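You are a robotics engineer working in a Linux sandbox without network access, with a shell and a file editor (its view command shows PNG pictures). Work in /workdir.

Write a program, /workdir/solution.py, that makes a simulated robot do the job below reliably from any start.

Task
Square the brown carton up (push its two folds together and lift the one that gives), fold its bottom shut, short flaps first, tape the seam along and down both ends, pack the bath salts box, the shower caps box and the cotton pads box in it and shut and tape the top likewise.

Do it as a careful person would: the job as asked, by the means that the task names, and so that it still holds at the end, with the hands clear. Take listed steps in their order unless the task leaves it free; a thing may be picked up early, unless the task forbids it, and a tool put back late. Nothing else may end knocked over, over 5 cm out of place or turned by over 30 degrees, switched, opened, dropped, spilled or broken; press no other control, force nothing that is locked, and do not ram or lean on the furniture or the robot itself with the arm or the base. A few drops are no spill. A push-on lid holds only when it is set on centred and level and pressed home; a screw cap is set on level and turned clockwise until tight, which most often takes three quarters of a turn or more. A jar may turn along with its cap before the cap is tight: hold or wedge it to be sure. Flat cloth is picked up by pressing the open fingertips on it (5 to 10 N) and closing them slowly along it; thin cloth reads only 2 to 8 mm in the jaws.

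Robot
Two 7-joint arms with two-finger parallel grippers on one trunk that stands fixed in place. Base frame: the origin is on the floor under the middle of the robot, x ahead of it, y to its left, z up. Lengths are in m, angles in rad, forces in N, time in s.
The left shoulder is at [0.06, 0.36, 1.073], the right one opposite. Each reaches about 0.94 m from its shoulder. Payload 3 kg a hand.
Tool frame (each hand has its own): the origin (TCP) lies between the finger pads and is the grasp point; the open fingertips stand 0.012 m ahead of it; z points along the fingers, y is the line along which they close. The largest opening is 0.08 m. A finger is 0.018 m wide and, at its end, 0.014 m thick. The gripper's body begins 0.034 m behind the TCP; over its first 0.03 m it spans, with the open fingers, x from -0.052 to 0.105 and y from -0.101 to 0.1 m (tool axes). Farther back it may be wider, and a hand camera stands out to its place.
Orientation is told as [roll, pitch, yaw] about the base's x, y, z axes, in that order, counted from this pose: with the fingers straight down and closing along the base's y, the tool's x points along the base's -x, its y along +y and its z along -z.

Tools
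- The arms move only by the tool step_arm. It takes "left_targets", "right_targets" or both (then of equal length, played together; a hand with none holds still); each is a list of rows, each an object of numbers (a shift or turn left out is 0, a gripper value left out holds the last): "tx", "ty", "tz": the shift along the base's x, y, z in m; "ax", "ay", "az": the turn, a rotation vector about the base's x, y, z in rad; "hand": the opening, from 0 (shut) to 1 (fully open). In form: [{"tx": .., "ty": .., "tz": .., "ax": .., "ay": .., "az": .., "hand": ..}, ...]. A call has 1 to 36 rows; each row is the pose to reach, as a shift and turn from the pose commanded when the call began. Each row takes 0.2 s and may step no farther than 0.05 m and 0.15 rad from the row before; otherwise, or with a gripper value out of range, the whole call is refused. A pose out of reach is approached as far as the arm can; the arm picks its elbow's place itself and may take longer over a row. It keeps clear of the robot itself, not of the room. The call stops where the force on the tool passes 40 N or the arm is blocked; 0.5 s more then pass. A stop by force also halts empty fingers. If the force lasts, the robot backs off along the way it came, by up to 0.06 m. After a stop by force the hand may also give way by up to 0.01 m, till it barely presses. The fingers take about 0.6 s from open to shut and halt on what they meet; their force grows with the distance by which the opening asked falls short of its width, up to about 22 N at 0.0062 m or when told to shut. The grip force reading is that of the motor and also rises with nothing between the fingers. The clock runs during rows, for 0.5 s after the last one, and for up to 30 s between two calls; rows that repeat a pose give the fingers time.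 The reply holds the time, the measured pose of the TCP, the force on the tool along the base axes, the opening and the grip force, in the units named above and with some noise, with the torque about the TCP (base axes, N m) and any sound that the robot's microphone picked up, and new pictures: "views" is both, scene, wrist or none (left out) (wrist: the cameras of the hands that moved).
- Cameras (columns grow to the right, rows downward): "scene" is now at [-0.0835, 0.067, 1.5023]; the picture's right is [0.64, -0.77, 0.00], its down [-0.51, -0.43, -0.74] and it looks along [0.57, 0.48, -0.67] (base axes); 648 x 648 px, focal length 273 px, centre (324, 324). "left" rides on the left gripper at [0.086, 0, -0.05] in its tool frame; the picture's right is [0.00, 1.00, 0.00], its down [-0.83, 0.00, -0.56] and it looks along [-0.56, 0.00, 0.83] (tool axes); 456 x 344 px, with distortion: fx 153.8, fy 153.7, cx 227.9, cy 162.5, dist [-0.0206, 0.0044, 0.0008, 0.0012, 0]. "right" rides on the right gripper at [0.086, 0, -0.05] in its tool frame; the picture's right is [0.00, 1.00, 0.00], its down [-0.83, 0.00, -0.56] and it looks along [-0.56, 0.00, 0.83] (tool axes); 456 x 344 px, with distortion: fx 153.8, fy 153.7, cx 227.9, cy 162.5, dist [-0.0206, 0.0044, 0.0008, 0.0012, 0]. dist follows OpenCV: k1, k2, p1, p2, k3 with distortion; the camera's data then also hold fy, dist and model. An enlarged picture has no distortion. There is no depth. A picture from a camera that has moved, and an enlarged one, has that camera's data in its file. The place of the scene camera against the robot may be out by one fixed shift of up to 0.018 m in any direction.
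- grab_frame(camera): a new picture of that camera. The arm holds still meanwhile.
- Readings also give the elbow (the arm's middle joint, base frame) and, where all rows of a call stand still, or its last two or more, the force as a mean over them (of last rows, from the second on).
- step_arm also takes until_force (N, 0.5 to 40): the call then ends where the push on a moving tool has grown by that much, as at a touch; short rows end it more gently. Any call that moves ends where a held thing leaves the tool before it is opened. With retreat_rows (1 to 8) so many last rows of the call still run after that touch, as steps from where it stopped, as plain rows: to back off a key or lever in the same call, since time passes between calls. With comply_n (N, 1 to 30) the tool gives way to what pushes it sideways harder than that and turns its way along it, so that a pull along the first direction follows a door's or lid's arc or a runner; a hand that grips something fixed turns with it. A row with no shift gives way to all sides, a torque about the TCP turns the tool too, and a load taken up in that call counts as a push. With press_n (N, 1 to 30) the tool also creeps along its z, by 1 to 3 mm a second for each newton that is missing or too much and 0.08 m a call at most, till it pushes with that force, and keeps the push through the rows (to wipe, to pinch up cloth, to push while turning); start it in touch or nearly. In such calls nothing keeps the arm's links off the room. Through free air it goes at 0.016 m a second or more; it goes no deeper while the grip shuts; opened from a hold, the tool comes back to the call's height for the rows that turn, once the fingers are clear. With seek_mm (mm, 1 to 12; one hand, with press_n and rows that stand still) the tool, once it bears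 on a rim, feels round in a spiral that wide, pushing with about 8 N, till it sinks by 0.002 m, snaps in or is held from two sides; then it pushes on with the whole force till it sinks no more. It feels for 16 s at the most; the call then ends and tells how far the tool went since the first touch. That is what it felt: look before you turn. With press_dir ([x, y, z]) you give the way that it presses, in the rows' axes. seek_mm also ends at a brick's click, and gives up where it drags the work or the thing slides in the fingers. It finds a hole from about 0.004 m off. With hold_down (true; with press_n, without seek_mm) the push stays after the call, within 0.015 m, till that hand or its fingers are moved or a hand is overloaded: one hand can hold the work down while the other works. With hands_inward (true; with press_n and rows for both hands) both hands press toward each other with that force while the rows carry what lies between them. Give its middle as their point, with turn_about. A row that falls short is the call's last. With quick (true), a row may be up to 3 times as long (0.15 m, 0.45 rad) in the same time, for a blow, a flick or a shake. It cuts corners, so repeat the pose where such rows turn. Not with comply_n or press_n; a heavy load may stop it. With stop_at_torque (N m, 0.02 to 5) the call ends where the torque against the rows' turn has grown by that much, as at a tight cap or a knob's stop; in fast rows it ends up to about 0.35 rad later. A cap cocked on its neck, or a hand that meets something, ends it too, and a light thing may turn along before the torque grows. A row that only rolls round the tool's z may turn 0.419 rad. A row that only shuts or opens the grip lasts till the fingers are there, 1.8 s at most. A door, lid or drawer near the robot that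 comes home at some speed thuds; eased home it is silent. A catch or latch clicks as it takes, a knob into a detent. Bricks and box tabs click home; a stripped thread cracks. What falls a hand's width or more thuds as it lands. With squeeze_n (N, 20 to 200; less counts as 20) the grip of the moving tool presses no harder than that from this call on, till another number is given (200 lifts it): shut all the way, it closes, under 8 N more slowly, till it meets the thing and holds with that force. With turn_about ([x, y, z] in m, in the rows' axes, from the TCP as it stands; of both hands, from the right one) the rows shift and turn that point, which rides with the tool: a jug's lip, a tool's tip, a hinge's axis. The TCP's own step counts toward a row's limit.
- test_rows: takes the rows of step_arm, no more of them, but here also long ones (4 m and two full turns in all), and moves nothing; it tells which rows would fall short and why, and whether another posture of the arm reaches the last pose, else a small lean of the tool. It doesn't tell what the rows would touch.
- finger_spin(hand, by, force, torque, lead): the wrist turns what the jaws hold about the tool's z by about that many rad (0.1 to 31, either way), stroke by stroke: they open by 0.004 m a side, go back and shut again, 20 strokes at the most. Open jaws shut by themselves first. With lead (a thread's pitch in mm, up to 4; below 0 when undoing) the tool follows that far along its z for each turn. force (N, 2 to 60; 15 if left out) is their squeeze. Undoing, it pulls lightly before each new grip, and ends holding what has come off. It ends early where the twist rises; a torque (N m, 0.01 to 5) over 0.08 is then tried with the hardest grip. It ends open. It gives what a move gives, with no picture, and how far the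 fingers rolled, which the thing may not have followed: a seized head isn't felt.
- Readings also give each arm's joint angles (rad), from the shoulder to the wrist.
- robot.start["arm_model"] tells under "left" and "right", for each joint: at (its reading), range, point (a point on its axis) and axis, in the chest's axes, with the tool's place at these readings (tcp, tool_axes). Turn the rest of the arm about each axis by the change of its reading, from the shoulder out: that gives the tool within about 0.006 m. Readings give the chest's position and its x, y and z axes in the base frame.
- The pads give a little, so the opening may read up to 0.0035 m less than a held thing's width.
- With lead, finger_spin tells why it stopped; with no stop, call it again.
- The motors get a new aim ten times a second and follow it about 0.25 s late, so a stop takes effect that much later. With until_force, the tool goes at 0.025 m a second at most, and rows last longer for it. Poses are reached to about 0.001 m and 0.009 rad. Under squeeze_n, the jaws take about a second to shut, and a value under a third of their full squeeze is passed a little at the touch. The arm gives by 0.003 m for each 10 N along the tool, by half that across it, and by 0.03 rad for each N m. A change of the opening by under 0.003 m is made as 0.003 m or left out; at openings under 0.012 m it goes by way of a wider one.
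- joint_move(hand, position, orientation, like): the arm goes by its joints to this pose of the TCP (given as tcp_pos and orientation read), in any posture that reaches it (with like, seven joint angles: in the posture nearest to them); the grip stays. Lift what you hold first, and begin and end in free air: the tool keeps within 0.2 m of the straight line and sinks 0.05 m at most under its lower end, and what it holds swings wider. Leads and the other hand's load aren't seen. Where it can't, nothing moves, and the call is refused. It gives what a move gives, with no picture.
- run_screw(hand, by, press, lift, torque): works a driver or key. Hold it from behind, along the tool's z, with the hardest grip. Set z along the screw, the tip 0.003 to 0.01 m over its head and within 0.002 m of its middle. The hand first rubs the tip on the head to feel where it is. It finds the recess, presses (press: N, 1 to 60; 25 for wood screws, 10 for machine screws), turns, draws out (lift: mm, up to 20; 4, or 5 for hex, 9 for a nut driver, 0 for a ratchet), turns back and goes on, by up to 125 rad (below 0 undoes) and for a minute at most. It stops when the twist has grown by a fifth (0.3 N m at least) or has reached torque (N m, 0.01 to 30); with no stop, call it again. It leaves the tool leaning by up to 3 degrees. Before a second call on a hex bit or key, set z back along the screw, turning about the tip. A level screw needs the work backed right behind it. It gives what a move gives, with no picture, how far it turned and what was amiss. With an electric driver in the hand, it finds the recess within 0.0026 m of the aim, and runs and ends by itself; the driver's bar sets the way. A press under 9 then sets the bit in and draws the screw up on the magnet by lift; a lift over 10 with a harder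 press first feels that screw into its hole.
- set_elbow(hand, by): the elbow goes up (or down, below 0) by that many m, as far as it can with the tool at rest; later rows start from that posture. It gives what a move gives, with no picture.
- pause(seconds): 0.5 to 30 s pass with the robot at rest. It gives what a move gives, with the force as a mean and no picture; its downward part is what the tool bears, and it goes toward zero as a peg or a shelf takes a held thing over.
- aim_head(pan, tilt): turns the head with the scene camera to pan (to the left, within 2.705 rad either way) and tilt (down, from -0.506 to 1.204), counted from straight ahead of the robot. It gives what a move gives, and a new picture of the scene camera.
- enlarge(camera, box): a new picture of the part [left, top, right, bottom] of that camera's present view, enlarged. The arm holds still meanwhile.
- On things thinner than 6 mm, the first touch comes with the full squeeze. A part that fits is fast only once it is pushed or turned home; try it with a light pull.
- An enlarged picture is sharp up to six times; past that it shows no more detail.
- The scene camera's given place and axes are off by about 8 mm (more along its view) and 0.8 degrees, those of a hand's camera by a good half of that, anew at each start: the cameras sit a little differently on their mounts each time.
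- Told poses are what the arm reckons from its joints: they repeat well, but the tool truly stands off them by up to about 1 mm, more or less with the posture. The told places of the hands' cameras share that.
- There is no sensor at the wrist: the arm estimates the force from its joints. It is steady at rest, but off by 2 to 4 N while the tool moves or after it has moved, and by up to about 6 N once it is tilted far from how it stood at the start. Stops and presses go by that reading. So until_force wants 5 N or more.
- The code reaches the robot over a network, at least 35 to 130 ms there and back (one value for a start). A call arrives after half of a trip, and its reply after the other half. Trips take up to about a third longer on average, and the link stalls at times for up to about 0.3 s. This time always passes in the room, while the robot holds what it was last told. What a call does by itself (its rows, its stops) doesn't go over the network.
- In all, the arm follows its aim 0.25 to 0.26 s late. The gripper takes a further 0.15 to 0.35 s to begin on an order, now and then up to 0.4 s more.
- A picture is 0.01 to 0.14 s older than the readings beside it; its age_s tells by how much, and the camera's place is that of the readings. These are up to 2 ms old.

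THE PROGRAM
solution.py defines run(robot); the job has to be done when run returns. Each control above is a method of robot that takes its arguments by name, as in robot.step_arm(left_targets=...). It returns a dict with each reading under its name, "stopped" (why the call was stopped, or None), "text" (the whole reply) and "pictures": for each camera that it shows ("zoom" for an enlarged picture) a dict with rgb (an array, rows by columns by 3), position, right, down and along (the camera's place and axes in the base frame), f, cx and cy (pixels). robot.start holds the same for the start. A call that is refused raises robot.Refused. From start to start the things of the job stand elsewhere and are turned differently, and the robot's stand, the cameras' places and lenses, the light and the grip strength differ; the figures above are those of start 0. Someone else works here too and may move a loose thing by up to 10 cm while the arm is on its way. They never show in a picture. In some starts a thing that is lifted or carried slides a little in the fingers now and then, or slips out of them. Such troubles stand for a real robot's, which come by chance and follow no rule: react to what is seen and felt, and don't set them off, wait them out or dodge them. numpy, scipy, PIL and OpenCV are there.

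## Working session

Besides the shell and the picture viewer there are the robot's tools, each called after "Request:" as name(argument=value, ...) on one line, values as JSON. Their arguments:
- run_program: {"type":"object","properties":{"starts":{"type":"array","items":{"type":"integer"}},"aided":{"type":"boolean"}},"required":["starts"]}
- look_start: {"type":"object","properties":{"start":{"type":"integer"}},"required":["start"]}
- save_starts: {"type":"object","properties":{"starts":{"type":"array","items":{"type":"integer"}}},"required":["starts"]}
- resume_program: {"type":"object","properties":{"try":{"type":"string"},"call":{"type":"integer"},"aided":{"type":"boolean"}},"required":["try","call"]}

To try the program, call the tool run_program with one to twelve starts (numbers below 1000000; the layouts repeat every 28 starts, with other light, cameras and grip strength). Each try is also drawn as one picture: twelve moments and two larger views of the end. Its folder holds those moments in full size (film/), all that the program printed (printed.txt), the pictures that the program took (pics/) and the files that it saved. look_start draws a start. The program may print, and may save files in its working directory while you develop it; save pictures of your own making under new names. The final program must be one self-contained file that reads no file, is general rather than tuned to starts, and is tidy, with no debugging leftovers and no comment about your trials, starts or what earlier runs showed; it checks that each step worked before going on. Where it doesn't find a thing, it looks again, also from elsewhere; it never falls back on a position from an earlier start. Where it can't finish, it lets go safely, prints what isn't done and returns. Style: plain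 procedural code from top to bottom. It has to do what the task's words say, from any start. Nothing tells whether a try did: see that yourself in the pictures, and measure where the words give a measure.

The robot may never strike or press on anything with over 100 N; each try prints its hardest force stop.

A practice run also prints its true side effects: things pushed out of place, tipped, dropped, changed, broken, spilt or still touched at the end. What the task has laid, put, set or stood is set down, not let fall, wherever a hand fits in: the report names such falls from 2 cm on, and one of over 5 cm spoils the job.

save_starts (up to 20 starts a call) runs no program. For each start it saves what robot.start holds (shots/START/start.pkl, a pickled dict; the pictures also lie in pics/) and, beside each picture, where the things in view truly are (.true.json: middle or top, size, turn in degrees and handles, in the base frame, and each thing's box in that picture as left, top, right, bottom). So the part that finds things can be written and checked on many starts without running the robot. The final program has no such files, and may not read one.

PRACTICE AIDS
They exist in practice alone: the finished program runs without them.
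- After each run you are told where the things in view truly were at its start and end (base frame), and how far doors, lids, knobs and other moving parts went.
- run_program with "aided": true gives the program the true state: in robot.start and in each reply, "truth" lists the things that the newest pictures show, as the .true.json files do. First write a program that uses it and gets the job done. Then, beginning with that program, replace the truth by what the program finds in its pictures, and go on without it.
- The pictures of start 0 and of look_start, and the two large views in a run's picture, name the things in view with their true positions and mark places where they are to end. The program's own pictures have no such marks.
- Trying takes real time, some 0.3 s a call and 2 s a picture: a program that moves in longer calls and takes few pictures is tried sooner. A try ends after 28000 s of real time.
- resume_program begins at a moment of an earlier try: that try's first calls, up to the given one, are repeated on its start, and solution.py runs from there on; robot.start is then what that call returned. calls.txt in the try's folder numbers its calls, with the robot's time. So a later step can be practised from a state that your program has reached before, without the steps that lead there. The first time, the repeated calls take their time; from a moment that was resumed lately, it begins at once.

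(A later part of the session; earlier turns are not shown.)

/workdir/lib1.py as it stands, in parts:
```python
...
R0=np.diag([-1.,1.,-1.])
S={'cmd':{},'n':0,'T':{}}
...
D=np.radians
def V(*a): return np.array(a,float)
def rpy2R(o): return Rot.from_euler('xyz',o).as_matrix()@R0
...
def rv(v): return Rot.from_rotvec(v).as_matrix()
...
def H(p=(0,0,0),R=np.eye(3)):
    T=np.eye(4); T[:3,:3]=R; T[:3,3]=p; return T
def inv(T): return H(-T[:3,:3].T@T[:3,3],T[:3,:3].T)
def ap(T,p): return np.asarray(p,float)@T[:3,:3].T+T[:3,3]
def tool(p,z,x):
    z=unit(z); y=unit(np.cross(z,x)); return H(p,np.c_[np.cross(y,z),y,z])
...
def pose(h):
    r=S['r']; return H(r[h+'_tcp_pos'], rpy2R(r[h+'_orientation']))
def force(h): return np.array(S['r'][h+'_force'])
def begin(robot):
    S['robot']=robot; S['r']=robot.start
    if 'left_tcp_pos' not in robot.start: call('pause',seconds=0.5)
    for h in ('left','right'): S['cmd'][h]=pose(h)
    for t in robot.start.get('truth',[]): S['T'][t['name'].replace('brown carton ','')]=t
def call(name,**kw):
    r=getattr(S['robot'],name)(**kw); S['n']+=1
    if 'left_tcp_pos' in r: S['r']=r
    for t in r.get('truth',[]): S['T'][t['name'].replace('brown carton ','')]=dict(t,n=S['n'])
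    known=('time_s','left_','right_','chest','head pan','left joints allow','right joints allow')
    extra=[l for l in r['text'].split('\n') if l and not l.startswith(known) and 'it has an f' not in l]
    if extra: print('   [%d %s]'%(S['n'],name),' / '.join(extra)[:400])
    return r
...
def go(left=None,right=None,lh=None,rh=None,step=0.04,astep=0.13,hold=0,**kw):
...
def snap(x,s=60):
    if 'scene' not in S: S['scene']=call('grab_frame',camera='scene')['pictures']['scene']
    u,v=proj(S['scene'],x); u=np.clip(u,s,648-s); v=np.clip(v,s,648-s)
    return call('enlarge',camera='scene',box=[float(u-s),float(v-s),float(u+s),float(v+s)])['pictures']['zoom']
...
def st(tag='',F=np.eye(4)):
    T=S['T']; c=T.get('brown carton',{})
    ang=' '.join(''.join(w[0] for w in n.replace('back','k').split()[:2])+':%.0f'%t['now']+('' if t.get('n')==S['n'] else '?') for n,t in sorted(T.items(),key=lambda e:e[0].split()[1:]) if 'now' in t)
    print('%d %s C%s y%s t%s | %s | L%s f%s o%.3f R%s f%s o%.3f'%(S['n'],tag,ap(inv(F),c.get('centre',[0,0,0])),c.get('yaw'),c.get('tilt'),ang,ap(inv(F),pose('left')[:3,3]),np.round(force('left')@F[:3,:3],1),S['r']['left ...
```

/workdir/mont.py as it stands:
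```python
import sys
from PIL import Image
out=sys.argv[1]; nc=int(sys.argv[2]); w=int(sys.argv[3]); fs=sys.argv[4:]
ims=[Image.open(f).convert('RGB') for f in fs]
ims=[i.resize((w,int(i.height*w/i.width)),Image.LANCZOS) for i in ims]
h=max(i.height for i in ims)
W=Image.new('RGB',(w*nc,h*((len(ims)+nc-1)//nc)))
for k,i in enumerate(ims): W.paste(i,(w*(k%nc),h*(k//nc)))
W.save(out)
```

Request:
run_program(starts=[14], aided=true)

```text
start 14: the program ran to its end; ended at 47 s after 27 calls; force stops 1, the hardest at 41 N; side effects: cotton pads is still touched; picture: runs/004_start14/film.png
truly, at the start (base frame, m): brown carton middle [0.659, -0.011, 0.733], turned -91.0 degrees; bath salts box middle [0.495, 0.181, 0.756], turned -110.0 degrees; brown carton inside top [0.617, -0.01, 0.805], turned -91.0 degrees; shower caps box middle [0.786, 0.263, 0.747], turned 165.0 degrees; cotton pads box middle [0.651, 0.192, 0.758], turned 157.0 degrees; brown carton back bottom flap middle [0.574, -0.15, 0.742], turned to 0.0 degrees (shut 90.0, open 0.0); brown carton back wall middle [0.658, -0.151, 0.742], turned to 178.0 degrees (shut 90.0, open 0.0); brown carton back top flap middle [0.741, -0.152, 0.742], turned to 0.0 degrees (shut 90.0, open 0.0); brown carton front bottom flap middle [0.575, -0.01, 0.733], turned to 0.0 degrees (shut 90.0, open 0.0); brown carton left bottom flap middle [0.579, 0.025, 0.739], turned to 0.0 degrees (shut 90.0, open 0.0); brown carton left wall middle [0.659, 0.024, 0.739], turned to 2.0 degrees (shut 90.0, open 0.0); brown carton front top flap middle [0.743, -0.012, 0.733], turned to 0.0 degrees (shut 90.0, open 0.0); brown carton left top flap middle [0.739, 0.024, 0.739], turned to 0.0 degrees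 (shut 90.0, open 0.0); red tape gun middle [0.761, -0.449, 0.76], turned 25.0 degrees
truly, at the end (base frame, m): brown carton middle [0.659, -0.01, 0.733], turned -91.0 degrees; bath salts box middle [0.495, 0.181, 0.756], turned -110.0 degrees; brown carton inside top [0.617, -0.01, 0.805], turned -91.0 degrees; shower caps box middle [0.786, 0.263, 0.747], turned 165.0 degrees; cotton pads box middle [0.649, 0.181, 0.765], turned 165.0 degrees; brown carton left wall middle [0.659, 0.025, 0.739], turned to 2.0 degrees (shut 90.0, open 0.0); brown carton left top flap middle [0.739, 0.024, 0.739], turned to 0.0 degrees (shut 90.0, open 0.0); brown carton left bottom flap middle [0.579, 0.026, 0.739], turned to 0.0 degrees (shut 90.0, open 0.0); brown carton front top flap middle [0.743, -0.011, 0.733], turned to 0.0 degrees (shut 90.0, open 0.0); brown carton front bottom flap middle [0.575, -0.01, 0.733], turned to 0.0 degrees (shut 90.0, open 0.0); brown carton back wall middle [0.658, -0.15, 0.742], turned to 178.0 degrees (shut 90.0, open 0.0); brown carton right bottom flap middle [0.577, -0.185, 0.736], turned to -0.0 degrees (shut 90.0, open 0.0); brown carton back bottom flap middle [0.574, -0.149, 0.742], turned to 0.0 degrees (shut 90.0, open 0.0); brown carton back top flap middle [0.741, -0.151, 0.742], turned to 0.0 degrees (shut 90.0, open 0.0); red tape gun middle [0.761, -0.449, 0.76], turned 25.0 degrees; leaflet middle [0.995, -0.017, 0.864], turned -86.0 degrees
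truly, parts that move: brown carton back bottom flap turns from 90 (shut) to 0 (open) degrees: 0 at the start, 0 to 0 on the way, 0 at the end; brown carton back wall turns from 90 (shut) to 0 (open) degrees: 178 at the start, 178 to 178 on the way, 178 at the end; brown carton back top flap turns from 90 (shut) to 0 (open) degrees: 0 at the start, 0 to 0 on the way, 0 at the end; brown carton front bottom flap turns from 90 (shut) to 0 (open) degrees: 0 at the start, 0 to 0 on the way, 0 at the end; brown carton left bottom flap turns from 90 (shut) to 0 (open) degrees: 0 at the start, 0 to 0 on the way, 0 at the end; brown carton left wall turns from 90 (shut) to 0 (open) degrees: 2 at the start, 2 to 2 on the way, 2 at the end; brown carton front top flap turns from 90 (shut) to 0 (open) degrees: 0 at the start, 0 to 0 on the way, 0 at the end; brown carton left top flap turns from 90 (shut) to 0 (open) degrees: 0 at the start, 0 to 0 on the way, 0 at the end
[-0.001 -0.     0.002] y-91.0 t0 | kb:0 fb:0 lb:0 rb:-0 kt:0 ft:0 lt:0 rt:-0 kw:178 lw:2 rw:2 | L[-0.119  0.003  0.031] f[ 2.2 -1.4 26.8] o0.032 R[ 0.208 -0.001  0.12 ] f[ 1.1  3.8 -0.7] o0.032
   [15 step_arm] stops so far: 1, the hardest at 41 N
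15 a60 C[-0.001 -0.     0.002] y-91.0 t0 | kb:0 fb:0 lb:0 rb:-0 kt:0 ft:0 lt:0 rt:-0 kw:178 lw:2 rw:2 | L[-0.119  0.003  0.031] f[ 2.  -1.3 26.7] o0.032 R[ 0.188 -0.001  0.133] f[ 0.6  3.  -1.5] o0.032
   [17 step_arm] stops so far: 1, the hardest at 41 N
17 a70 C[-0.001 -0.     0.002] y-91.0 t0 | kb:0 fb:0 lb:0 rb:-0 kt:0 ft:0 lt:0 rt:-0 kw:178 lw:2 rw:2 | L[-0.119  0.003  0.031] f[ 2.1 -1.3 26.6] o0.032 R[ 0.167 -0.001  0.143] f[ 2.   2.2 -0.5] o0.032
   [18 step_arm] stops so far: 1, the hardest at 41 N
18 a80 C[-0.001 -0.     0.002] y-91.0 t0 | kb:0 fb:0 lb:0 rb:-0 kt:0 ft:0 lt:0 rt:-0 kw:178 lw:2 rw:2 | L[-0.119  0.003  0.031] f[ 2.2 -1.6 26.4] o0.032 R[ 0.143 -0.     0.149] f[ 1.5  2.1 -0.5] o0.032
   [19 step_arm] stops so far: 1, the hardest at 41 N
19 a90 C[-0.001 -0.     0.002] y-91.0 t0 | kb:0 fb:0 lb:0 rb:-0 kt:0 ft:0 lt:0 rt:-0 kw:178 lw:2 rw:2 | L[-0.119  0.003  0.031] f[ 2.2 -1.5 26.3] o0.032 R[ 0.12  -0.001  0.151] f[ 1.4  2.8 -1. ] o0.032
   [21 step_arm] stops so far: 1, the hardest at 41 N
21 a100 C[-0.001 -0.     0.002] y-91.0 t0 | kb:0 fb:0 lb:0 rb:-0 kt:0 ft:0 lt:0 rt:-0 kw:178 lw:2 rw:2 | L[-0.119  0.003  0.031] f[ 2.6 -0.8 25.9] o0.032 R[ 0.096 -0.001  0.149] f[ 1.8  3.7 -0.8] o0.032
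   [22 step_arm] stops so far: 1, the hardest at 41 N
22 a110 C[-0.001 -0.     0.002] y-91.0 t0 | kb:0 fb:0 lb:0 rb:-0 kt:0 ft:0 lt:0 rt:-0 kw:178 lw:2 rw:2 | L[-0.119  0.003  0.031] f[ 2.6 -0.7 26. ] o0.032 R[ 0.073 -0.001  0.144] f[ 1.3  1.6 -0.1] o0.032
   [23 step_arm] stops so far: 1, the hardest at 41 N
23 a120 C[-0.001 -0.     0.002] y-91.0 t0 | kb:0 fb:0 lb:0 rb:-0 kt:0 ft:0 lt:0 rt:-0 kw:178 lw:2 rw:2 | L[-0.119  0.003  0.031] f[ 2.7 -0.6 25.8] o0.032 R[ 0.051 -0.001  0.133] f[ 1.7  2.  -0.5] o0.032
   [25 step_arm] stops so far: 1, the hardest at 41 N
25 back C[-0.001 -0.     0.002] y-91.0 t0 | kb:0 fb:0 lb:0 rb:-0 kt:0 ft:0 lt:0 rt:-0 kw:178 lw:2 rw:2 | L[-0.119  0.003  0.031] f[ 2.8 -0.5 25.5] o0.032 R[ 0.207 -0.001  0.211] f[ 0.7  1.6 -0.9] o0.032
   [27 pause] stops so far: 1, the hardest at 41 N
27 wait C[-0.001 -0.     0.002] y-91.0 t0 | kb:0 fb:0 lb:0 rb:-0 kt:0 ft:0 lt:0 rt:-0 kw:178 lw:2 rw:2 | L[-0.119  0.003  0.03 ] f[ 1.9 -0.2 24.4] o0.032 R[ 0.207 -0.001  0.211] f[ 0.7  1.7 -0.9] o0.032
```

```bash
cd /workdir; python3 - <<'E'
s=open('lib1.py').read()
s=s.replace("def V(*a)","def print(*a):\n    with open('log.txt','a') as f: f.write(' '.join(str(x) for x in a)+'\\n')\ndef V(*a)")
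s=s.replace("'right joints allow')","'right joints allow','stops so far')")
s+='''
def down(p,yaw=0): return H(p,rv(Z*yaw)@R0)
def relocate(h,name,to,yaw2=0):
    t=S['T'][name]; a=(D(t['yaw'])+np.pi/2)%np.pi-np.pi/2; p=V(*t['centre']); p[2]=t['foot_top_z'][1]-0.012
    g={'left':'lh','right':'rh'}[h]
    go(**{h:[down(p+Z*0.1,a),down(p,a)],g:1}); go(**{g:0},squeeze_n=20)
    q=V(to[0],to[1],p[2]+0.001)
    go(**{h:[down(p+Z*0.1,a),down(q+Z*0.1,yaw2),down(q+Z*.01,yaw2),down(q,yaw2)]}); go(**{g:1}); go(**{h:down(q+Z*0.15,yaw2)})
def cframe():
    c=S['T']['brown carton']; return H([c['centre'][0],c['centre'][1],c['foot_top_z'][0]],rv(Z*D(c['yaw'])))
def finish():
    call('aim_head',pan=0,tilt=-0.5)
'''
open('lib1.py','w').write(s)
E
cat lib1.py > solution.py; cat >> solution.py <<'E'
def run(robot):
    begin(robot)
    F=cframe()
    relocate('left','shower caps box',[0.7,0.52]);relocate('left','cotton pads box',[0.6,0.52]);relocate('left','bath salts box',[0.5,0.52])
    mid=ap(F,[0.05,0,0.05])
    def tip(p,lean,x):
        z=V(np.sin(D(lean)),0,-np.cos(D(lean)))
        return F@tool(V(*p)-0.012*z,z,x)
    go(tip([-0.125,0,0.2],35,X),tip([0.265,0,0.2],-35,-X),lh=0.4,rh=0.4); snap(mid); st('up',F)
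    go(tip([-0.120,0,0.008],35,X),tip([0.260,0,0.008],-35,-X),step=0.02,views='wrist'); snap(mid); st('down',F)
    go(tip([-0.112,0,0.008],35,X),tip([0.254,0,0.008],-35,-X),step=0.003,hold=2); st('in',F)
    for a in (2,5,10,20,30,40,50,60,70,80,90,100,110,120):
        r=0.137
        go(tip([-0.112,0,0.008+max(0,a-20)*0.0001],min(70,max(35,a)),X),tip([0.105+r*np.cos(D(a))+0.008,0,0.003+r*np.sin(D(a))],-35,-X),step=0.006,hold=2); st('a%d'%a,F)
        if a in (20,60,90,120): snap(mid)
    go(None,tip([0.2,0,0.2],-35,-X),step=0.01,hold=2); st('back',F); snap(mid)
    call('pause',seconds=10); st('wait',F)
    finish()
E
```

```text
(no output)
```

Request:
run_program(starts=[14], aided=true)

```text
start 14: the program ran to its end; ended at 82 s after 43 calls; force stops 4, the hardest at 48 N; side effects: none; picture: runs/005_start14/film.png
truly, at the start (base frame, m): brown carton middle [0.659, -0.011, 0.733], turned -91.0 degrees; bath salts box middle [0.495, 0.181, 0.756], turned -110.0 degrees; brown carton inside top [0.617, -0.01, 0.805], turned -91.0 degrees; shower caps box middle [0.786, 0.263, 0.747], turned 165.0 degrees; cotton pads box middle [0.651, 0.192, 0.758], turned 157.0 degrees; brown carton back bottom flap middle [0.574, -0.15, 0.742], turned to 0.0 degrees (shut 90.0, open 0.0); brown carton back wall middle [0.658, -0.151, 0.742], turned to 178.0 degrees (shut 90.0, open 0.0); brown carton back top flap middle [0.741, -0.152, 0.742], turned to 0.0 degrees (shut 90.0, open 0.0); brown carton front bottom flap middle [0.575, -0.01, 0.733], turned to 0.0 degrees (shut 90.0, open 0.0); brown carton left bottom flap middle [0.579, 0.025, 0.739], turned to 0.0 degrees (shut 90.0, open 0.0); brown carton left wall middle [0.659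, 0.024, 0.739], turned to 2.0 degrees (shut 90.0, open 0.0); brown carton front top flap middle [0.743, -0.012, 0.733], turned to 0.0 degrees (shut 90.0, open 0.0); brown carton left top flap middle [0.739, 0.024, 0.739], turned to 0.0 degrees (shut 90.0, open 0.0); red tape gun middle [0.761, -0.449, 0.76], turned 25.0 degrees
truly, at the end (base frame, m): brown carton middle [0.659, -0.009, 0.733], turned -91.0 degrees; brown carton inside top [0.617, -0.008, 0.805], turned -91.0 degrees; brown carton left wall middle [0.66, 0.026, 0.739], turned to 2.0 degrees (shut 90.0, open 0.0); brown carton left top flap middle [0.74, 0.025, 0.739], turned to 0.0 degrees (shut 90.0, open 0.0); brown carton left bottom flap middle [0.58, 0.027, 0.739], turned to 0.0 degrees (shut 90.0, open 0.0); brown carton front top flap middle [0.743, -0.01, 0.733], turned to 0.0 degrees (shut 90.0, open 0.0); brown carton front bottom flap middle [0.576, -0.008, 0.733], turned to 0.0 degrees (shut 90.0, open 0.0); brown carton back wall middle [0.658, -0.149, 0.742], turned to 178.0 degrees (shut 90.0, open 0.0); brown carton right bottom flap middle [0.577, -0.183, 0.736], turned to -0.0 degrees (shut 90.0, open 0.0); brown carton back bottom flap middle [0.574, -0.148, 0.742], turned to 0.0 degrees (shut 90.0, open 0.0); brown carton back top flap middle [0.742, -0.15, 0.742], turned to 0.0 degrees (shut 90.0, open 0.0); red tape gun middle [0.761, -0.449, 0.76], turned 25.0 degrees; leaflet middle [0.995, -0.017, 0.864], turned -86.0 degrees
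truly, parts that move: brown carton back bottom flap turns from 90 (shut) to 0 (open) degrees: 0 at the start, 0 to 0 on the way, 0 at the end; brown carton back wall turns from 90 (shut) to 0 (open) degrees: 178 at the start, 178 to 178 on the way, 178 at the end; brown carton back top flap turns from 90 (shut) to 0 (open) degrees: 0 at the start, 0 to 0 on the way, 0 at the end; brown carton front bottom flap turns from 90 (shut) to 0 (open) degrees: 0 at the start, 0 to 0 on the way, 0 at the end; brown carton left bottom flap turns from 90 (shut) to 0 (open) degrees: 0 at the start, 0 to 0 on the way, 0 at the end; brown carton left wall turns from 90 (shut) to 0 (open) degrees: 2 at the start, 2 to 2 on the way, 2 at the end; brown carton front top flap turns from 90 (shut) to 0 (open) degrees: 0 at the start, 0 to 0 on the way, 0 at the end; brown carton left top flap turns from 90 (shut) to 0 (open) degrees: 0 at the start, 0 to 0 on the way, 0 at the end
```

```bash
cd /workdir; cat > last.sh <<'E'
#!/bin/bash
# usage: last.sh [cols] [width] [pattern]
d=$(ls -d runs/* | tail -1); echo $d; cat $d/log.txt | cut -c1-${CUT:-260}; tail -5 $d/printed.txt
python3 mont.py pics/m.png ${1:-4} ${2:-400} $(ls $d/pics/*.png | grep -v 000_ | grep -E "${3:-zoom}")
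E
chmod +x last.sh; ./last.sh
```

```text
runs/005_start14
   [17 grab_frame] taken
18 up C[0.    0.    0.002] y-91.0 t0 | kb:0 fb:0 lb:0 rb:-0 kt:0 ft:0 lt:0 kw:178 lw:2 | L[-0.132 -0.     0.21 ] f[-0.3 -1.9  0.1] o0.032 R[0.272 0.    0.21 ] f[ 0.8  1.5 -1.9] o0.032
20 down C[0.    0.    0.002] y-91.0 t0 | kb:0 fb:0 lb:0 rb:-0 kt:0 ft:0 lt:0 kw:178 lw:2 | L[-0.128  0.     0.018] f[ 0.6 -2.5  2.8] o0.032 R[0.267 0.    0.018] f[1.1 3.6 0. ] o0.032
21 in C[0.    0.    0.002] y-91.0 t0 | kb:0 fb:0 lb:0 rb:-0 kt:0 ft:0 lt:0 kw:178 lw:2 | L[-0.12  -0.     0.018] f[-0.6 -1.3  1.2] o0.032 R[0.26  0.    0.018] f[2.4 2.2 0.3] o0.032
22 a2 C[-0.002 -0.     0.002] y-91.0 t0 | kb:0 fb:0 lb:0 rb:-0 kt:0 ft:0 lt:0 kw:178 lw:2 | L[-0.119 -0.     0.018] f[-0.7 -1.4  1.2] o0.032 R[0.256 0.    0.018] f[ 3.3  1.7 -0.5] o0.032
23 a5 C[-0.002 -0.     0.002] y-91.0 t0 | kb:0 fb:0 lb:0 rb:-0 kt:0 ft:0 lt:0 kw:178 lw:2 | L[-0.119 -0.     0.018] f[-0.6 -1.4  1.2] o0.032 R[0.256 0.    0.024] f[-0.5  3.3 -1.7] o0.032
24 a10 C[-0.002 -0.     0.002] y-91.0 t0 | kb:0 fb:0 lb:0 rb:-0 kt:0 ft:0 lt:0 kw:178 lw:2 | L[-0.119 -0.     0.018] f[-0.6 -1.4  1.1] o0.032 R[0.255 0.    0.036] f[ 1.9  2.7 -1.1] o0.032
25 a20 C[-0.002 -0.     0.002] y-91.0 t0 | kb:0 fb:0 lb:0 rb:-0 kt:0 ft:0 lt:0 kw:178 lw:2 | L[-0.119 -0.     0.018] f[-0.7 -1.3  1.1] o0.032 R[0.248 0.001 0.06 ] f[ 1.   2.5 -2.8] o0.032
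27 a30 C[-0.002 -0.     0.002] y-91.0 t0 | kb:0 fb:0 lb:0 rb:-0 kt:0 ft:0 lt:0 kw:178 lw:2 | L[-0.12  -0.     0.019] f[-0.9 -1.5  1.1] o0.032 R[0.238 0.    0.081] f[ 2.5  2.7 -2.1] o0.032
28 a40 C[-0.002 -0.     0.002] y-91.0 t0 | kb:0 fb:0 lb:0 rb:-0 kt:0 ft:0 lt:0 kw:178 lw:2 | L[-0.12  -0.     0.019] f[-1.8 -1.1  1.2] o0.032 R[0.225 0.    0.101] f[ 1.1  2.9 -1.3] o0.032
29 a50 C[-0.002 -0.     0.002] y-91.0 t0 | kb:0 fb:0 lb:0 rb:-0 kt:0 ft:0 lt:0 kw:178 lw:2 | L[-0.122  0.     0.019] f[-0.6 -1.5  2.3] o0.032 R[0.207 0.    0.118] f[ 1.1  2.1 -1.6] o0.032
30 a60 C[-0.002 -0.     0.002] y-91.0 t0 | kb:0 fb:0 lb:0 rb:-0 kt:0 ft:0 lt:0 kw:178 lw:2 | L[-0.123  0.     0.022] f[-0.7 -4.8 12.8] o0.032 R[ 0.188 -0.     0.132] f[ 2.4  2.9 -0.1] o0.032
   [32 step_arm] stopped in row 5 (left hand): the force on the tool passed its limit at 41 N (the readings are from after the stop); the commanded pose is now the measured one
32 a70 C[-0.002 -0.     0.002] y-91.0 t0 | kb:0 fb:0 lb:0 rb:-0 kt:0 ft:0 lt:0 kw:178 lw:2 | L[-0.127  0.003  0.029] f[-0.9 -1.4  0.4] o0.032 R[0.168 0.    0.14 ] f[ 0.   3.3 -0.3] o0.032
   [33 step_arm] stopped in row 6 (left hand): the force on the tool passed its limit at 42 N (the readings are from after the stop); the commanded pose is now the measured one
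33 a80 C[-0.002 -0.     0.002] y-91.0 t0 | kb:0 fb:0 lb:0 rb:-0 kt:0 ft:0 lt:0 kw:178 lw:2 | L[-0.127  0.002  0.03 ] f[-1.6 -3.1  0.1] o0.032 R[0.147 0.001 0.146] f[ 1.3  3.3 -1. ] o0.032
   OFF left [0.014 0.041]
34 a90 C[-0.002 -0.     0.002] y-91.0 t0 | kb:0 fb:0 lb:0 rb:-0 kt:0 ft:0 lt:0 kw:178 lw:2 | L[-0.127  0.003  0.032] f[ -8.4 -11.6  34.7] o0.032 R[ 0.121 -0.001  0.15 ] f[ 1.9  3.6 -1.7] o0.032
   [36 step_arm] stopped in row 2 (left hand): the force on the tool passed its limit at 48 N (the readings are from after the stop); the commanded pose is now the measured one
36 a100 C[-0.002 -0.     0.002] y-91.0 t0 | kb:0 fb:0 lb:0 rb:-0 kt:0 ft:0 lt:0 kw:178 lw:2 | L[-0.127  0.003  0.031] f[-1.6 -3.2  0.9] o0.032 R[0.12 0.   0.15] f[ 1.3  2.4 -0.6] o0.032
   OFF left [0.013 0.04 ]
37 a110 C[-0.002 -0.     0.002] y-91.0 t0 | kb:0 fb:0 lb:0 rb:-0 kt:0 ft:0 lt:0 kw:178 lw:2 | L[-0.128  0.003  0.032] f[-9.1 -8.8 31.5] o0.032 R[ 0.073 -0.001  0.141] f[ 1.1  3.3 -1.2] o0.032
   [38 step_arm] stopped in row 3 (left hand): the force on the tool passed its limit at 46 N (the readings are from after the stop); the commanded pose is now the measured one
38 a120 C[-0.002 -0.     0.002] y-91.0 t0 | kb:0 fb:0 lb:0 rb:-0 kt:0 ft:0 lt:0 kw:178 lw:2 | L[-0.129  0.005  0.031] f[-2.4 -0.5  2.8] o0.032 R[ 0.067 -0.001  0.139] f[ 1.1  2.7 -2. ] o0.032
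40 back C[-0.002 -0.     0.002] y-91.0 t0 | kb:0 fb:0 lb:0 rb:-0 kt:0 ft:0 lt:0 kw:178 lw:2 | L[-0.129  0.004  0.032] f[-1.5 -0.7  3.4] o0.032 R[ 0.208 -0.     0.211] f[ 1.1  3.4 -1.5] o0.032
42 wait C[-0.002 -0.     0.002] y-91.0 t0 | kb:0 fb:0 lb:0 rb:-0 kt:0 ft:0 lt:0 kw:178 lw:2 | L[-0.129  0.004  0.032] f[-1.6 -1.1  3.3] o0.032 R[ 0.208 -0.     0.21 ] f[ 1.3  3.5 -1.5] o0.032
```

View /workdir/pics/m.png

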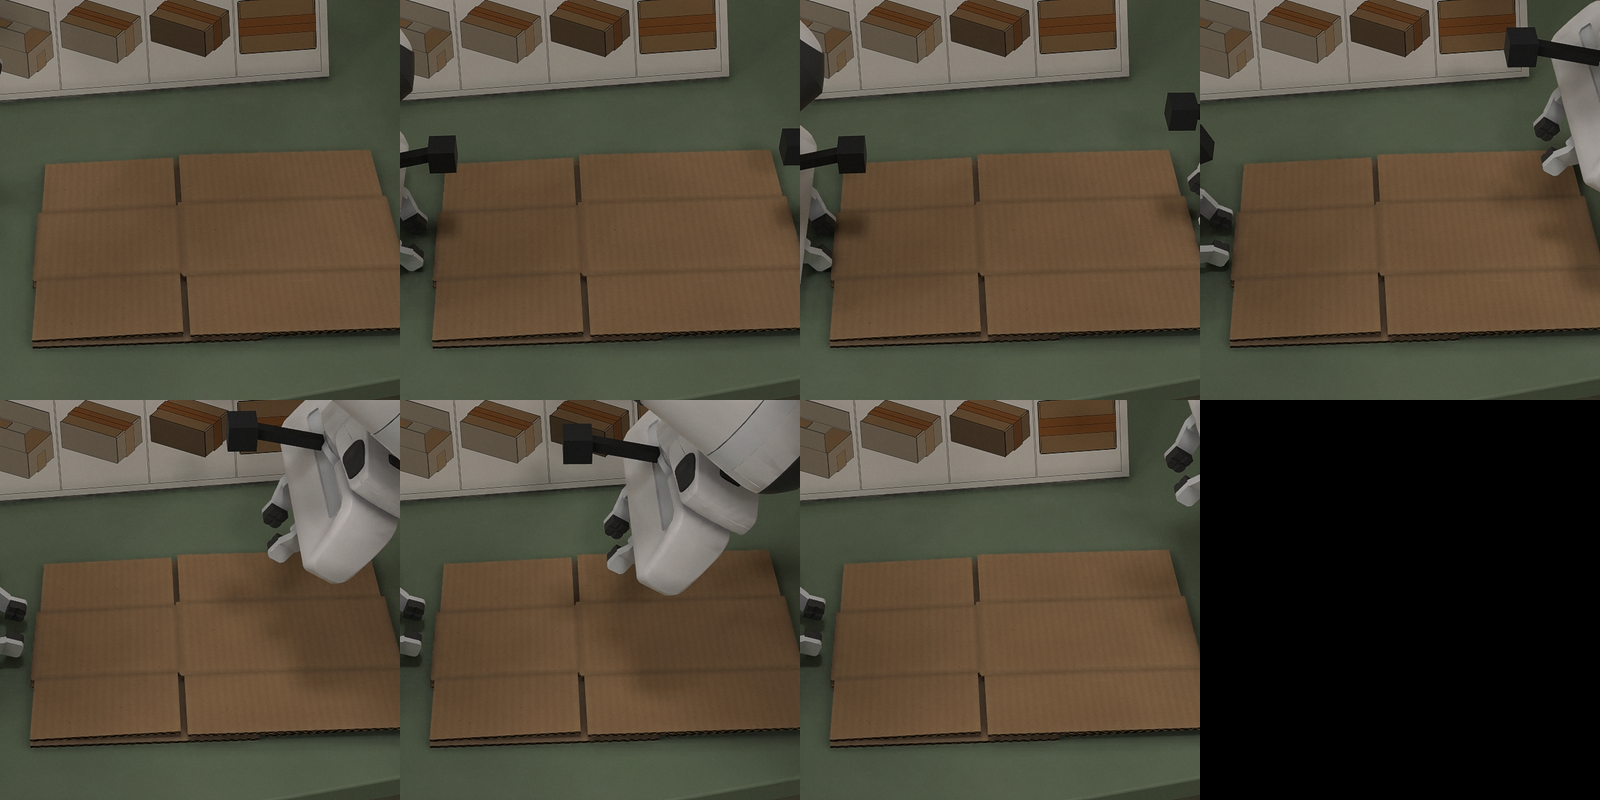

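```bash
cd /workdir; python3 - <<'E'
s=open('lib1.py').read()
a=s.index("def st(");b=s.index("def down(")
s=s[:a]+'''def mm(p): return '('+','.join('%d'%round(1000*x) for x in p)+')'
def st(tag='',F=np.eye(4)):
    T=S['T']; c=T.get('brown carton',{})
    def a(n): t=T.get(n); return '-' if t is None else '%d'%t['now']+('' if t.get('n')==S['n'] else '?')
    ang='w'+a('left wall')+' b:'+','.join(a(n+' bottom flap') for n in ('left','right','front','back'))+' t:'+','.join(a(n+' top flap') for n in ('left','right','front','back'))
    hs=' '.join('%s%s f%s o%d'%(h[0].upper(),mm(ap(inv(F),pose(h)[:3,3])),mm(force(h)@F[:3,:3]/1000),1000*S['r'][h+'_opening']) for h in ('left','right'))
    print('%d %s C%s y%d t%d | %s | %s'%(S['n'],tag,mm(ap(inv(F),c.get('centre',[0,0,0]))),c.get('yaw',0),c.get('tilt',0),ang,hs))
'''+s[b:]
s=s.replace("call('aim_head',pan=0,tilt=-0.5)","pass")
s=s.replace("and 'it has an f' not in l]","and 'it has an f' not in l and l!='taken']")
open('lib1.py','w').write(s)
E
cat lib1.py > solution.py; cat >> solution.py <<'E'
def run(robot):
    begin(robot)
    F=H([0.659,-0.011,0.7315],rv(Z*D(-91)))
    mid=ap(F,[0.05,0,0.05])
    def tip(p,lean,x):
        z=V(np.sin(D(lean)),0,-np.cos(D(lean)))
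        return F@tool(V(*p)-0.012*z,z,x)
    go(tip([-0.120,0,0.008],45,X),tip([0.260,0,0.008],-40,-X),step=0.02); snap(mid,80); st('down',F)
    go(tip([-0.109,0,0.008],45,X),tip([0.254,0,0.008],-40,-X),step=0.003,hold=2); st('in',F)
    go(None,tip([0.234,0,0.008],-40,-X),step=0.002,until_force=10); st('touch',F)
    x0=ap(inv(F)@pose('right'),[0,0,0.012])[0]
    for a in (5,10,20,30,40,50,60,70,80,90,100,110,120):
        r=x0-0.105-0.008-0.002-min(a,30)/30*0.008
        go(None,tip([0.105+r*np.cos(D(a))+0.008,0,0.003+r*np.sin(D(a))],-40,-X),step=0.006,hold=2); st('a%d'%a,F)
        if a in (20,60,90,120): snap(mid,80)
    go(None,tip([0.2,0,0.2],-35,-X),step=0.01,hold=2); st('back',F); snap(mid,80)
    call('pause',seconds=10); st('wait',F)
E
```

```text
(no output)
```

Request:
resume_program(try="005_start14", call=16, aided=true)

```text
start 14: the program ran to its end; ended at 81 s after 25 calls; force stops 1, the hardest at 40 N; side effects: supply carton left is still touched; picture: runs/006_start14/film.png
truly, at the start (base frame, m): brown carton middle [0.659, -0.011, 0.733], turned -91.0 degrees; bath salts box middle [0.495, 0.181, 0.756], turned -110.0 degrees; brown carton inside top [0.617, -0.01, 0.805], turned -91.0 degrees; shower caps box middle [0.786, 0.263, 0.747], turned 165.0 degrees; cotton pads box middle [0.651, 0.192, 0.758], turned 157.0 degrees; brown carton back bottom flap middle [0.574, -0.15, 0.742], turned to 0.0 degrees (shut 90.0, open 0.0); brown carton back wall middle [0.658, -0.151, 0.742], turned to 178.0 degrees (shut 90.0, open 0.0); brown carton back top flap middle [0.741, -0.152, 0.742], turned to 0.0 degrees (shut 90.0, open 0.0); brown carton front bottom flap middle [0.575, -0.01, 0.733], turned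 to 0.0 degrees (shut 90.0, open 0.0); brown carton left bottom flap middle [0.579, 0.025, 0.739], turned to 0.0 degrees (shut 90.0, open 0.0); brown carton left wall middle [0.659, 0.024, 0.739], turned to 2.0 degrees (shut 90.0, open 0.0); brown carton front top flap middle [0.743, -0.012, 0.733], turned to 0.0 degrees (shut 90.0, open 0.0); brown carton left top flap middle [0.739, 0.024, 0.739], turned to 0.0 degrees (shut 90.0, open 0.0); red tape gun middle [0.761, -0.449, 0.76], turned 25.0 degrees
truly, at the end (base frame, m): brown carton middle [0.66, -0.005, 0.733], turned -91.0 degrees; bath salts box middle [0.498, 0.521, 0.756], turned 180.0 degrees; brown carton inside top [0.618, -0.004, 0.805], turned -91.0 degrees; shower caps box middle [0.699, 0.52, 0.747], turned -180.0 degrees; cotton pads box middle [0.601, 0.52, 0.758], turned -180.0 degrees; brown carton left wall middle [0.66, 0.03, 0.739], turned to 2.0 degrees (shut 90.0, open 0.0); brown carton left bottom flap middle [0.58, 0.031, 0.739], turned to 0.0 degrees (shut 90.0, open 0.0); brown carton left top flap middle [0.74, 0.029, 0.739], turned to 0.0 degrees (shut 90.0, open 0.0); brown carton front bottom flap middle [0.576, -0.004, 0.733], turned to 0.0 degrees (shut 90.0, open 0.0); brown carton front top flap middle [0.744, -0.006, 0.733], turned to 0.0 degrees (shut 90.0, open 0.0); brown carton back wall middle [0.658, -0.145, 0.742], turned to 178.0 degrees (shut 90.0, open 0.0); brown carton right bottom flap middle [0.577, -0.179, 0.736], turned to -0.0 degrees (shut 90.0, open 0.0); brown carton back bottom flap middle [0.574, -0.144, 0.742], turned to 0.0 degrees (shut 90.0, open 0.0); brown carton back top flap middle [0.742, -0.146, 0.742], turned to 0.0 degrees (shut 90.0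, open 0.0); red tape gun middle [0.761, -0.449, 0.76], turned 25.0 degrees; leaflet middle [0.995, -0.017, 0.864], turned -86.0 degrees
truly, parts that move: brown carton back bottom flap turns from 90 (shut) to 0 (open) degrees: 0 at the start, 0 to 0 on the way, 0 at the end; brown carton back wall turns from 90 (shut) to 0 (open) degrees: 178 at the start, 178 to 178 on the way, 178 at the end; brown carton back top flap turns from 90 (shut) to 0 (open) degrees: 0 at the start, 0 to 0 on the way, 0 at the end; brown carton front bottom flap turns from 90 (shut) to 0 (open) degrees: 0 at the start, 0 to 0 on the way, 0 at the end; brown carton left bottom flap turns from 90 (shut) to 0 (open) degrees: 0 at the start, 0 to 0 on the way, 0 at the end; brown carton left wall turns from 90 (shut) to 0 (open) degrees: 2 at the start, 2 to 2 on the way, 2 at the end; brown carton front top flap turns from 90 (shut) to 0 (open) degrees: 0 at the start, 0 to 0 on the way, 0 at the end; brown carton left top flap turns from 90 (shut) to 0 (open) degrees: 0 at the start, 0 to 0 on the way, 0 at the end
```

```bash
cd /workdir; ./last.sh 3 450
```

```text
runs/006_start14
   [1 step_arm] stopped in row 10 (left hand): the force on the tool passed its limit at 40 N (the readings are from after the stop); the commanded pose is now the measured one
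3 down C(0,0,1) y-91 t0 | w2 b:0,0,0,0 t:0,-,0,0 | L(-129,-1,16) f(1,-3,2) o32 R(268,0,17) f(1,4,-1) o32
4 in C(0,0,1) y-91 t0 | w2 b:0,0,0,0 t:0,-,0,0 | L(-118,0,17) f(-1,-3,1) o32 R(262,0,17) f(1,4,0) o32
5 touch C(-10,2,1) y-91 t0 | w2 b:0,0,0,0 t:0,-,0,0 | L(-122,1,17) f(-5,-1,2) o32 R(246,1,18) f(9,2,1) o32
6 a5 C(-8,1,1) y-91 t0 | w2 b:0,0,0,0 t:0,-,0,0 | L(-119,0,17) f(-3,-2,2) o32 R(243,-1,23) f(3,4,1) o32
7 a10 C(-7,1,1) y-91 t0 | w2 b:0,0,0,0 t:0,-,0,0 | L(-118,0,18) f(-1,-2,3) o32 R(240,-1,33) f(1,2,-1) o32
8 a20 C(-7,1,1) y-91 t0 | w2 b:0,0,0,0 t:0,-,0,0 | L(-118,0,18) f(-1,-2,3) o32 R(232,0,52) f(2,4,-1) o32
10 a30 C(-7,1,1) y-91 t0 | w2 b:0,0,0,0 t:0,-,0,0 | L(-118,0,18) f(-1,-2,3) o32 R(221,-1,70) f(2,3,0) o32
11 a40 C(-6,1,1) y-91 t0 | w2 b:0,0,0,0 t:0,-,0,0 | L(-118,0,17) f(-1,-2,3) o32 R(209,-1,86) f(1,3,-3) o32
12 a50 C(-6,1,1) y-91 t0 | w2 b:0,0,0,0 t:0,-,0,0 | L(-118,0,17) f(-1,-2,3) o32 R(195,0,101) f(2,3,0) o32
13 a60 C(-6,1,1) y-91 t0 | w2 b:0,0,0,0 t:0,-,0,0 | L(-118,0,17) f(-1,-2,3) o32 R(179,0,112) f(2,2,-2) o32
15 a70 C(-6,1,1) y-91 t0 | w2 b:0,0,0,0 t:0,-,0,0 | L(-118,0,17) f(-1,-2,3) o32 R(160,-1,120) f(1,4,-2) o32
16 a80 C(-6,1,1) y-91 t0 | w2 b:0,0,0,0 t:0,-,0,0 | L(-118,0,17) f(-1,-2,3) o32 R(141,-1,125) f(1,3,-2) o32
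17 a90 C(-6,1,1) y-91 t0 | w2 b:0,0,0,0 t:0,-,0,0 | L(-118,0,17) f(-1,-2,3) o32 R(121,0,128) f(1,2,0) o32
19 a100 C(-6,1,1) y-91 t0 | w2 b:0,0,0,0 t:0,-,0,0 | L(-118,0,17) f(-1,-2,3) o32 R(102,-1,126) f(2,3,-1) o32
20 a110 C(-6,1,1) y-91 t0 | w2 b:0,0,0,0 t:0,-,0,0 | L(-118,0,17) f(-1,-2,3) o32 R(81,0,120) f(0,4,-1) o32
21 a120 C(-6,1,1) y-91 t0 | w2 b:0,0,0,0 t:0,-,0,0 | L(-118,0,17) f(-1,-2,3) o32 R(63,-1,112) f(2,3,0) o32
23 back C(-6,1,1) y-91 t0 | w2 b:0,0,0,0 t:0,-,0,0 | L(-118,0,17) f(-1,-2,2) o32 R(207,-1,209) f(2,3,-1) o32
25 wait C(-6,1,1) y-91 t0 | w2 b:0,0,0,0 t:0,-,0,0 | L(-118,0,17) f(-1,-2,2) o32 R(207,-1,209) f(2,3,-1) o32
```

View /workdir/pics/m.png

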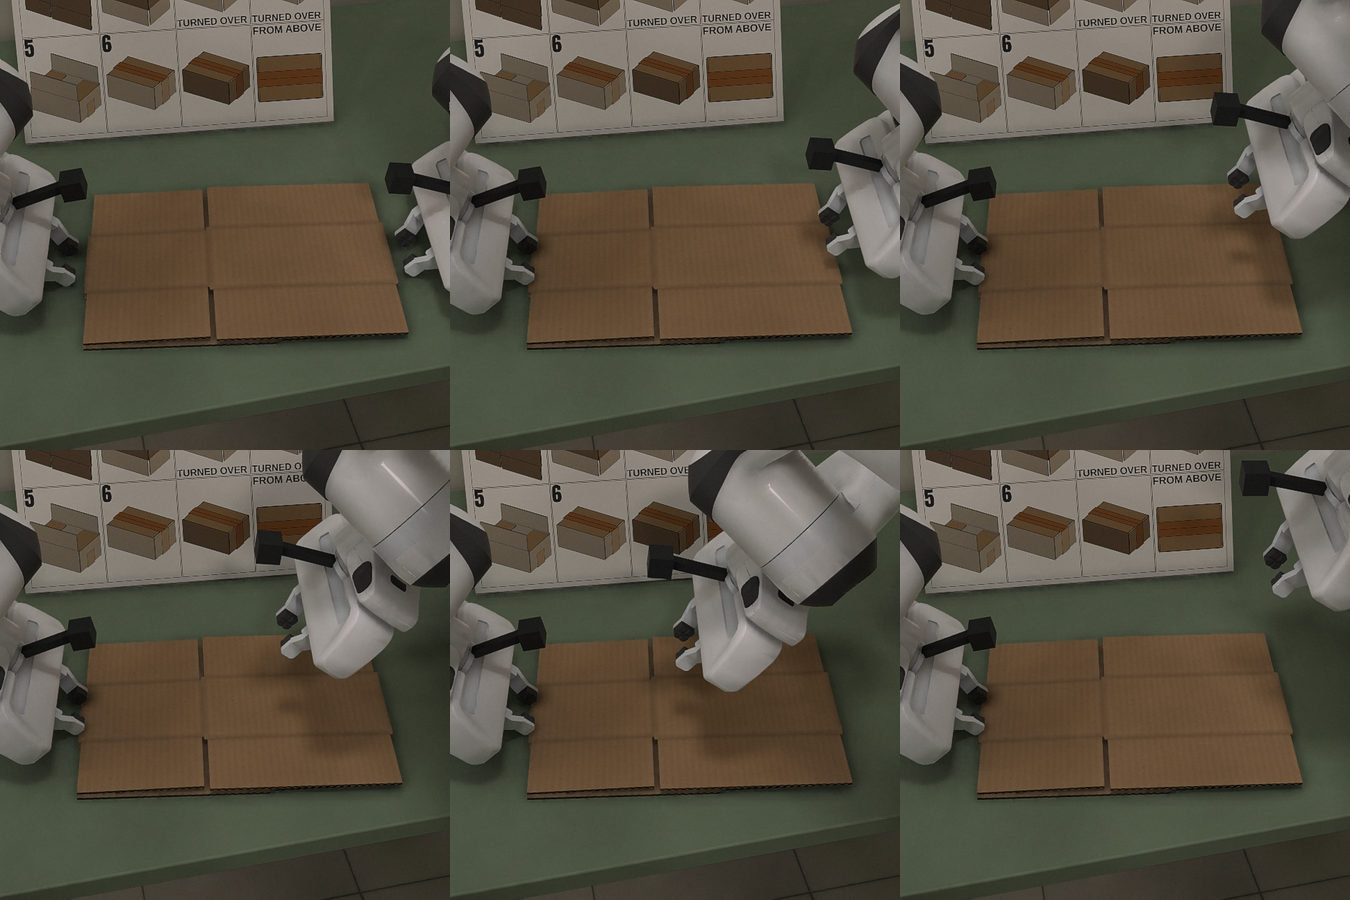

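```bash
cd /workdir; cat lib1.py > solution.py; cat >> solution.py <<'E'
def run(robot):
    begin(robot)
    F=H([0.659,-0.011,0.7315],rv(Z*D(-91)))
    mid=ap(F,[0.05,0,0.05])
    def tip(p,lean,x):
        z=V(np.sin(D(lean)),0,-np.cos(D(lean)))
        return F@tool(V(*p),z,x)@H([-0.009,0,-0.012])
    go(tip([-0.115,0,0.02],15,X),tip([0.255,0,0.02],-5,-X),step=0.03); snap(mid,80); st('down',F)
    go(tip([-0.115,0,-0.01],15,X),None,step=0.002,until_force=6); st('ltouch',F)
    zl=ap(inv(F)@pose('left'),[0.009,0,0.012])[2]
    go(None,tip([0.255,0,-0.01],-5,-X),step=0.002,until_force=6); st('rtouch',F)
    zr=ap(inv(F)@pose('right'),[0.009,0,0.012])[2]; print(zl,zr)
    zl+=0.0015; zr+=0.0015
    go([tip([-0.115,0,zl],15,X),tip([-0.105,0,zl],15,X)],[tip([0.255,0,zr],-5,-X),tip([0.248,0,zr],-5,-X)],step=0.003,hold=2); st('in',F)
    go(None,tip([0.22,0,zr],-5,-X),step=0.002,until_force=12); st('touch',F)
    x0=ap(inv(F)@pose('right'),[0.009,0,0.012])[0]
    for a in (0,5,10,20,30,40,50,60,70,80,90,100,110,120):
        r=x0-0.105-0.006-min(a,30)/30*0.004
        go(tip([-0.105,0,zl+0.018*(np.sin(D(min(45,15+a*.5)))-np.sin(D(15)))],min(45,15+a*.5),X),tip([0.105+r*np.cos(D(a)),0,zr+r*np.sin(D(a))],-min(60,5+a),-X),step=0.006,hold=2); st('a%d'%a,F)
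        if a in (20,60,90,120): snap(mid,80)
    go(None,tip([0.2,0,0.2],-35,-X),step=0.01,hold=2); st('back',F); snap(mid,80)
    call('pause',seconds=10); st('wait',F)
E
```

```text
(no output)
```

Request:
resume_program(try="005_start14", call=16, aided=true)

```text
start 14: the program ran to its end; ended at 86 s after 28 calls; force stops 4, the hardest at 45 N; side effects: none; picture: runs/007_start14/film.png
truly, at the start (base frame, m): brown carton middle [0.659, -0.011, 0.733], turned -91.0 degrees; bath salts box middle [0.495, 0.181, 0.756], turned -110.0 degrees; brown carton inside top [0.617, -0.01, 0.805], turned -91.0 degrees; shower caps box middle [0.786, 0.263, 0.747], turned 165.0 degrees; cotton pads box middle [0.651, 0.192, 0.758], turned 157.0 degrees; brown carton back bottom flap middle [0.574, -0.15, 0.742], turned to 0.0 degrees (shut 90.0, open 0.0); brown carton back wall middle [0.658, -0.151, 0.742], turned to 178.0 degrees (shut 90.0, open 0.0); brown carton back top flap middle [0.741, -0.152, 0.742], turned to 0.0 degrees (shut 90.0, open 0.0); brown carton front bottom flap middle [0.575, -0.01, 0.733], turned to 0.0 degrees (shut 90.0, open 0.0); brown carton left bottom flap middle [0.579, 0.025, 0.739], turned to 0.0 degrees (shut 90.0, open 0.0); brown carton left wall middle [0.659, 0.024, 0.739], turned to 2.0 degrees (shut 90.0, open 0.0); brown carton front top flap middle [0.743, -0.012, 0.733], turned to 0.0 degrees (shut 90.0, open 0.0); brown carton left top flap middle [0.739, 0.024, 0.739], turned to 0.0 degrees (shut 90.0, open 0.0); red tape gun middle [0.761, -0.449, 0.76], turned 25.0 degrees
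truly, at the end (base frame, m): brown carton middle [0.671, 0.039, 0.733], turned -90.0 degrees; bath salts box middle [0.498, 0.521, 0.756], turned 180.0 degrees; brown carton inside top [0.629, 0.039, 0.805], turned -90.0 degrees; shower caps box middle [0.699, 0.52, 0.747], turned -180.0 degrees; cotton pads box middle [0.601, 0.52, 0.758], turned -180.0 degrees; brown carton left wall middle [0.671, 0.074, 0.739], turned to 2.0 degrees (shut 90.0, open 0.0); brown carton left top flap middle [0.751, 0.074, 0.739], turned to 0.1 degrees (shut 90.0, open 0.0); brown carton left bottom flap middle [0.591, 0.074, 0.739], turned to 0.1 degrees (shut 90.0, open 0.0); brown carton front top flap middle [0.755, 0.039, 0.733], turned to 0.0 degrees (shut 90.0, open 0.0); brown carton front bottom flap middle [0.587, 0.039, 0.733], turned to 0.0 degrees (shut 90.0, open 0.0); brown carton right bottom flap middle [0.592, -0.136, 0.736], turned to 0.0 degrees (shut 90.0, open 0.0); brown carton back wall middle [0.671, -0.101, 0.742], turned to 178.0 degrees (shut 90.0, open 0.0); brown carton back bottom flap middle [0.588, -0.101, 0.742], turned to 0.4 degrees (shut 90.0, open 0.0); brown carton back top flap middle [0.755, -0.101, 0.742], turned to 0.4 degrees (shut 90.0, open 0.0); red tape gun middle [0.761, -0.449, 0.76], turned 25.0 degrees; leaflet middle [0.995, -0.017, 0.864], turned -86.0 degrees
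truly, parts that move: brown carton back bottom flap turns from 90 (shut) to 0 (open) degrees: 0 at the start, 0 to 0.4 on the way, 0.4 at the end; brown carton back wall turns from 90 (shut) to 0 (open) degrees: 178 at the start, 175.5 to 178 on the way, 178 at the end; brown carton back top flap turns from 90 (shut) to 0 (open) degrees: 0 at the start, 0 to 0.4 on the way, 0.4 at the end; brown carton front bottom flap turns from 90 (shut) to 0 (open) degrees: 0 at the start, 0 to 0 on the way, 0 at the end; brown carton left bottom flap turns from 90 (shut) to 0 (open) degrees: 0 at the start, 0 to 0.1 on the way, 0.1 at the end; brown carton left wall turns from 90 (shut) to 0 (open) degrees: 2 at the start, 2 to 4.5 on the way, 2 at the end; brown carton front top flap turns from 90 (shut) to 0 (open) degrees: 0 at the start, 0 to 0 on the way, 0 at the end; brown carton left top flap turns from 90 (shut) to 0 (open) degrees: 0 at the start, 0 to 0.1 on the way, 0.1 at the end
```

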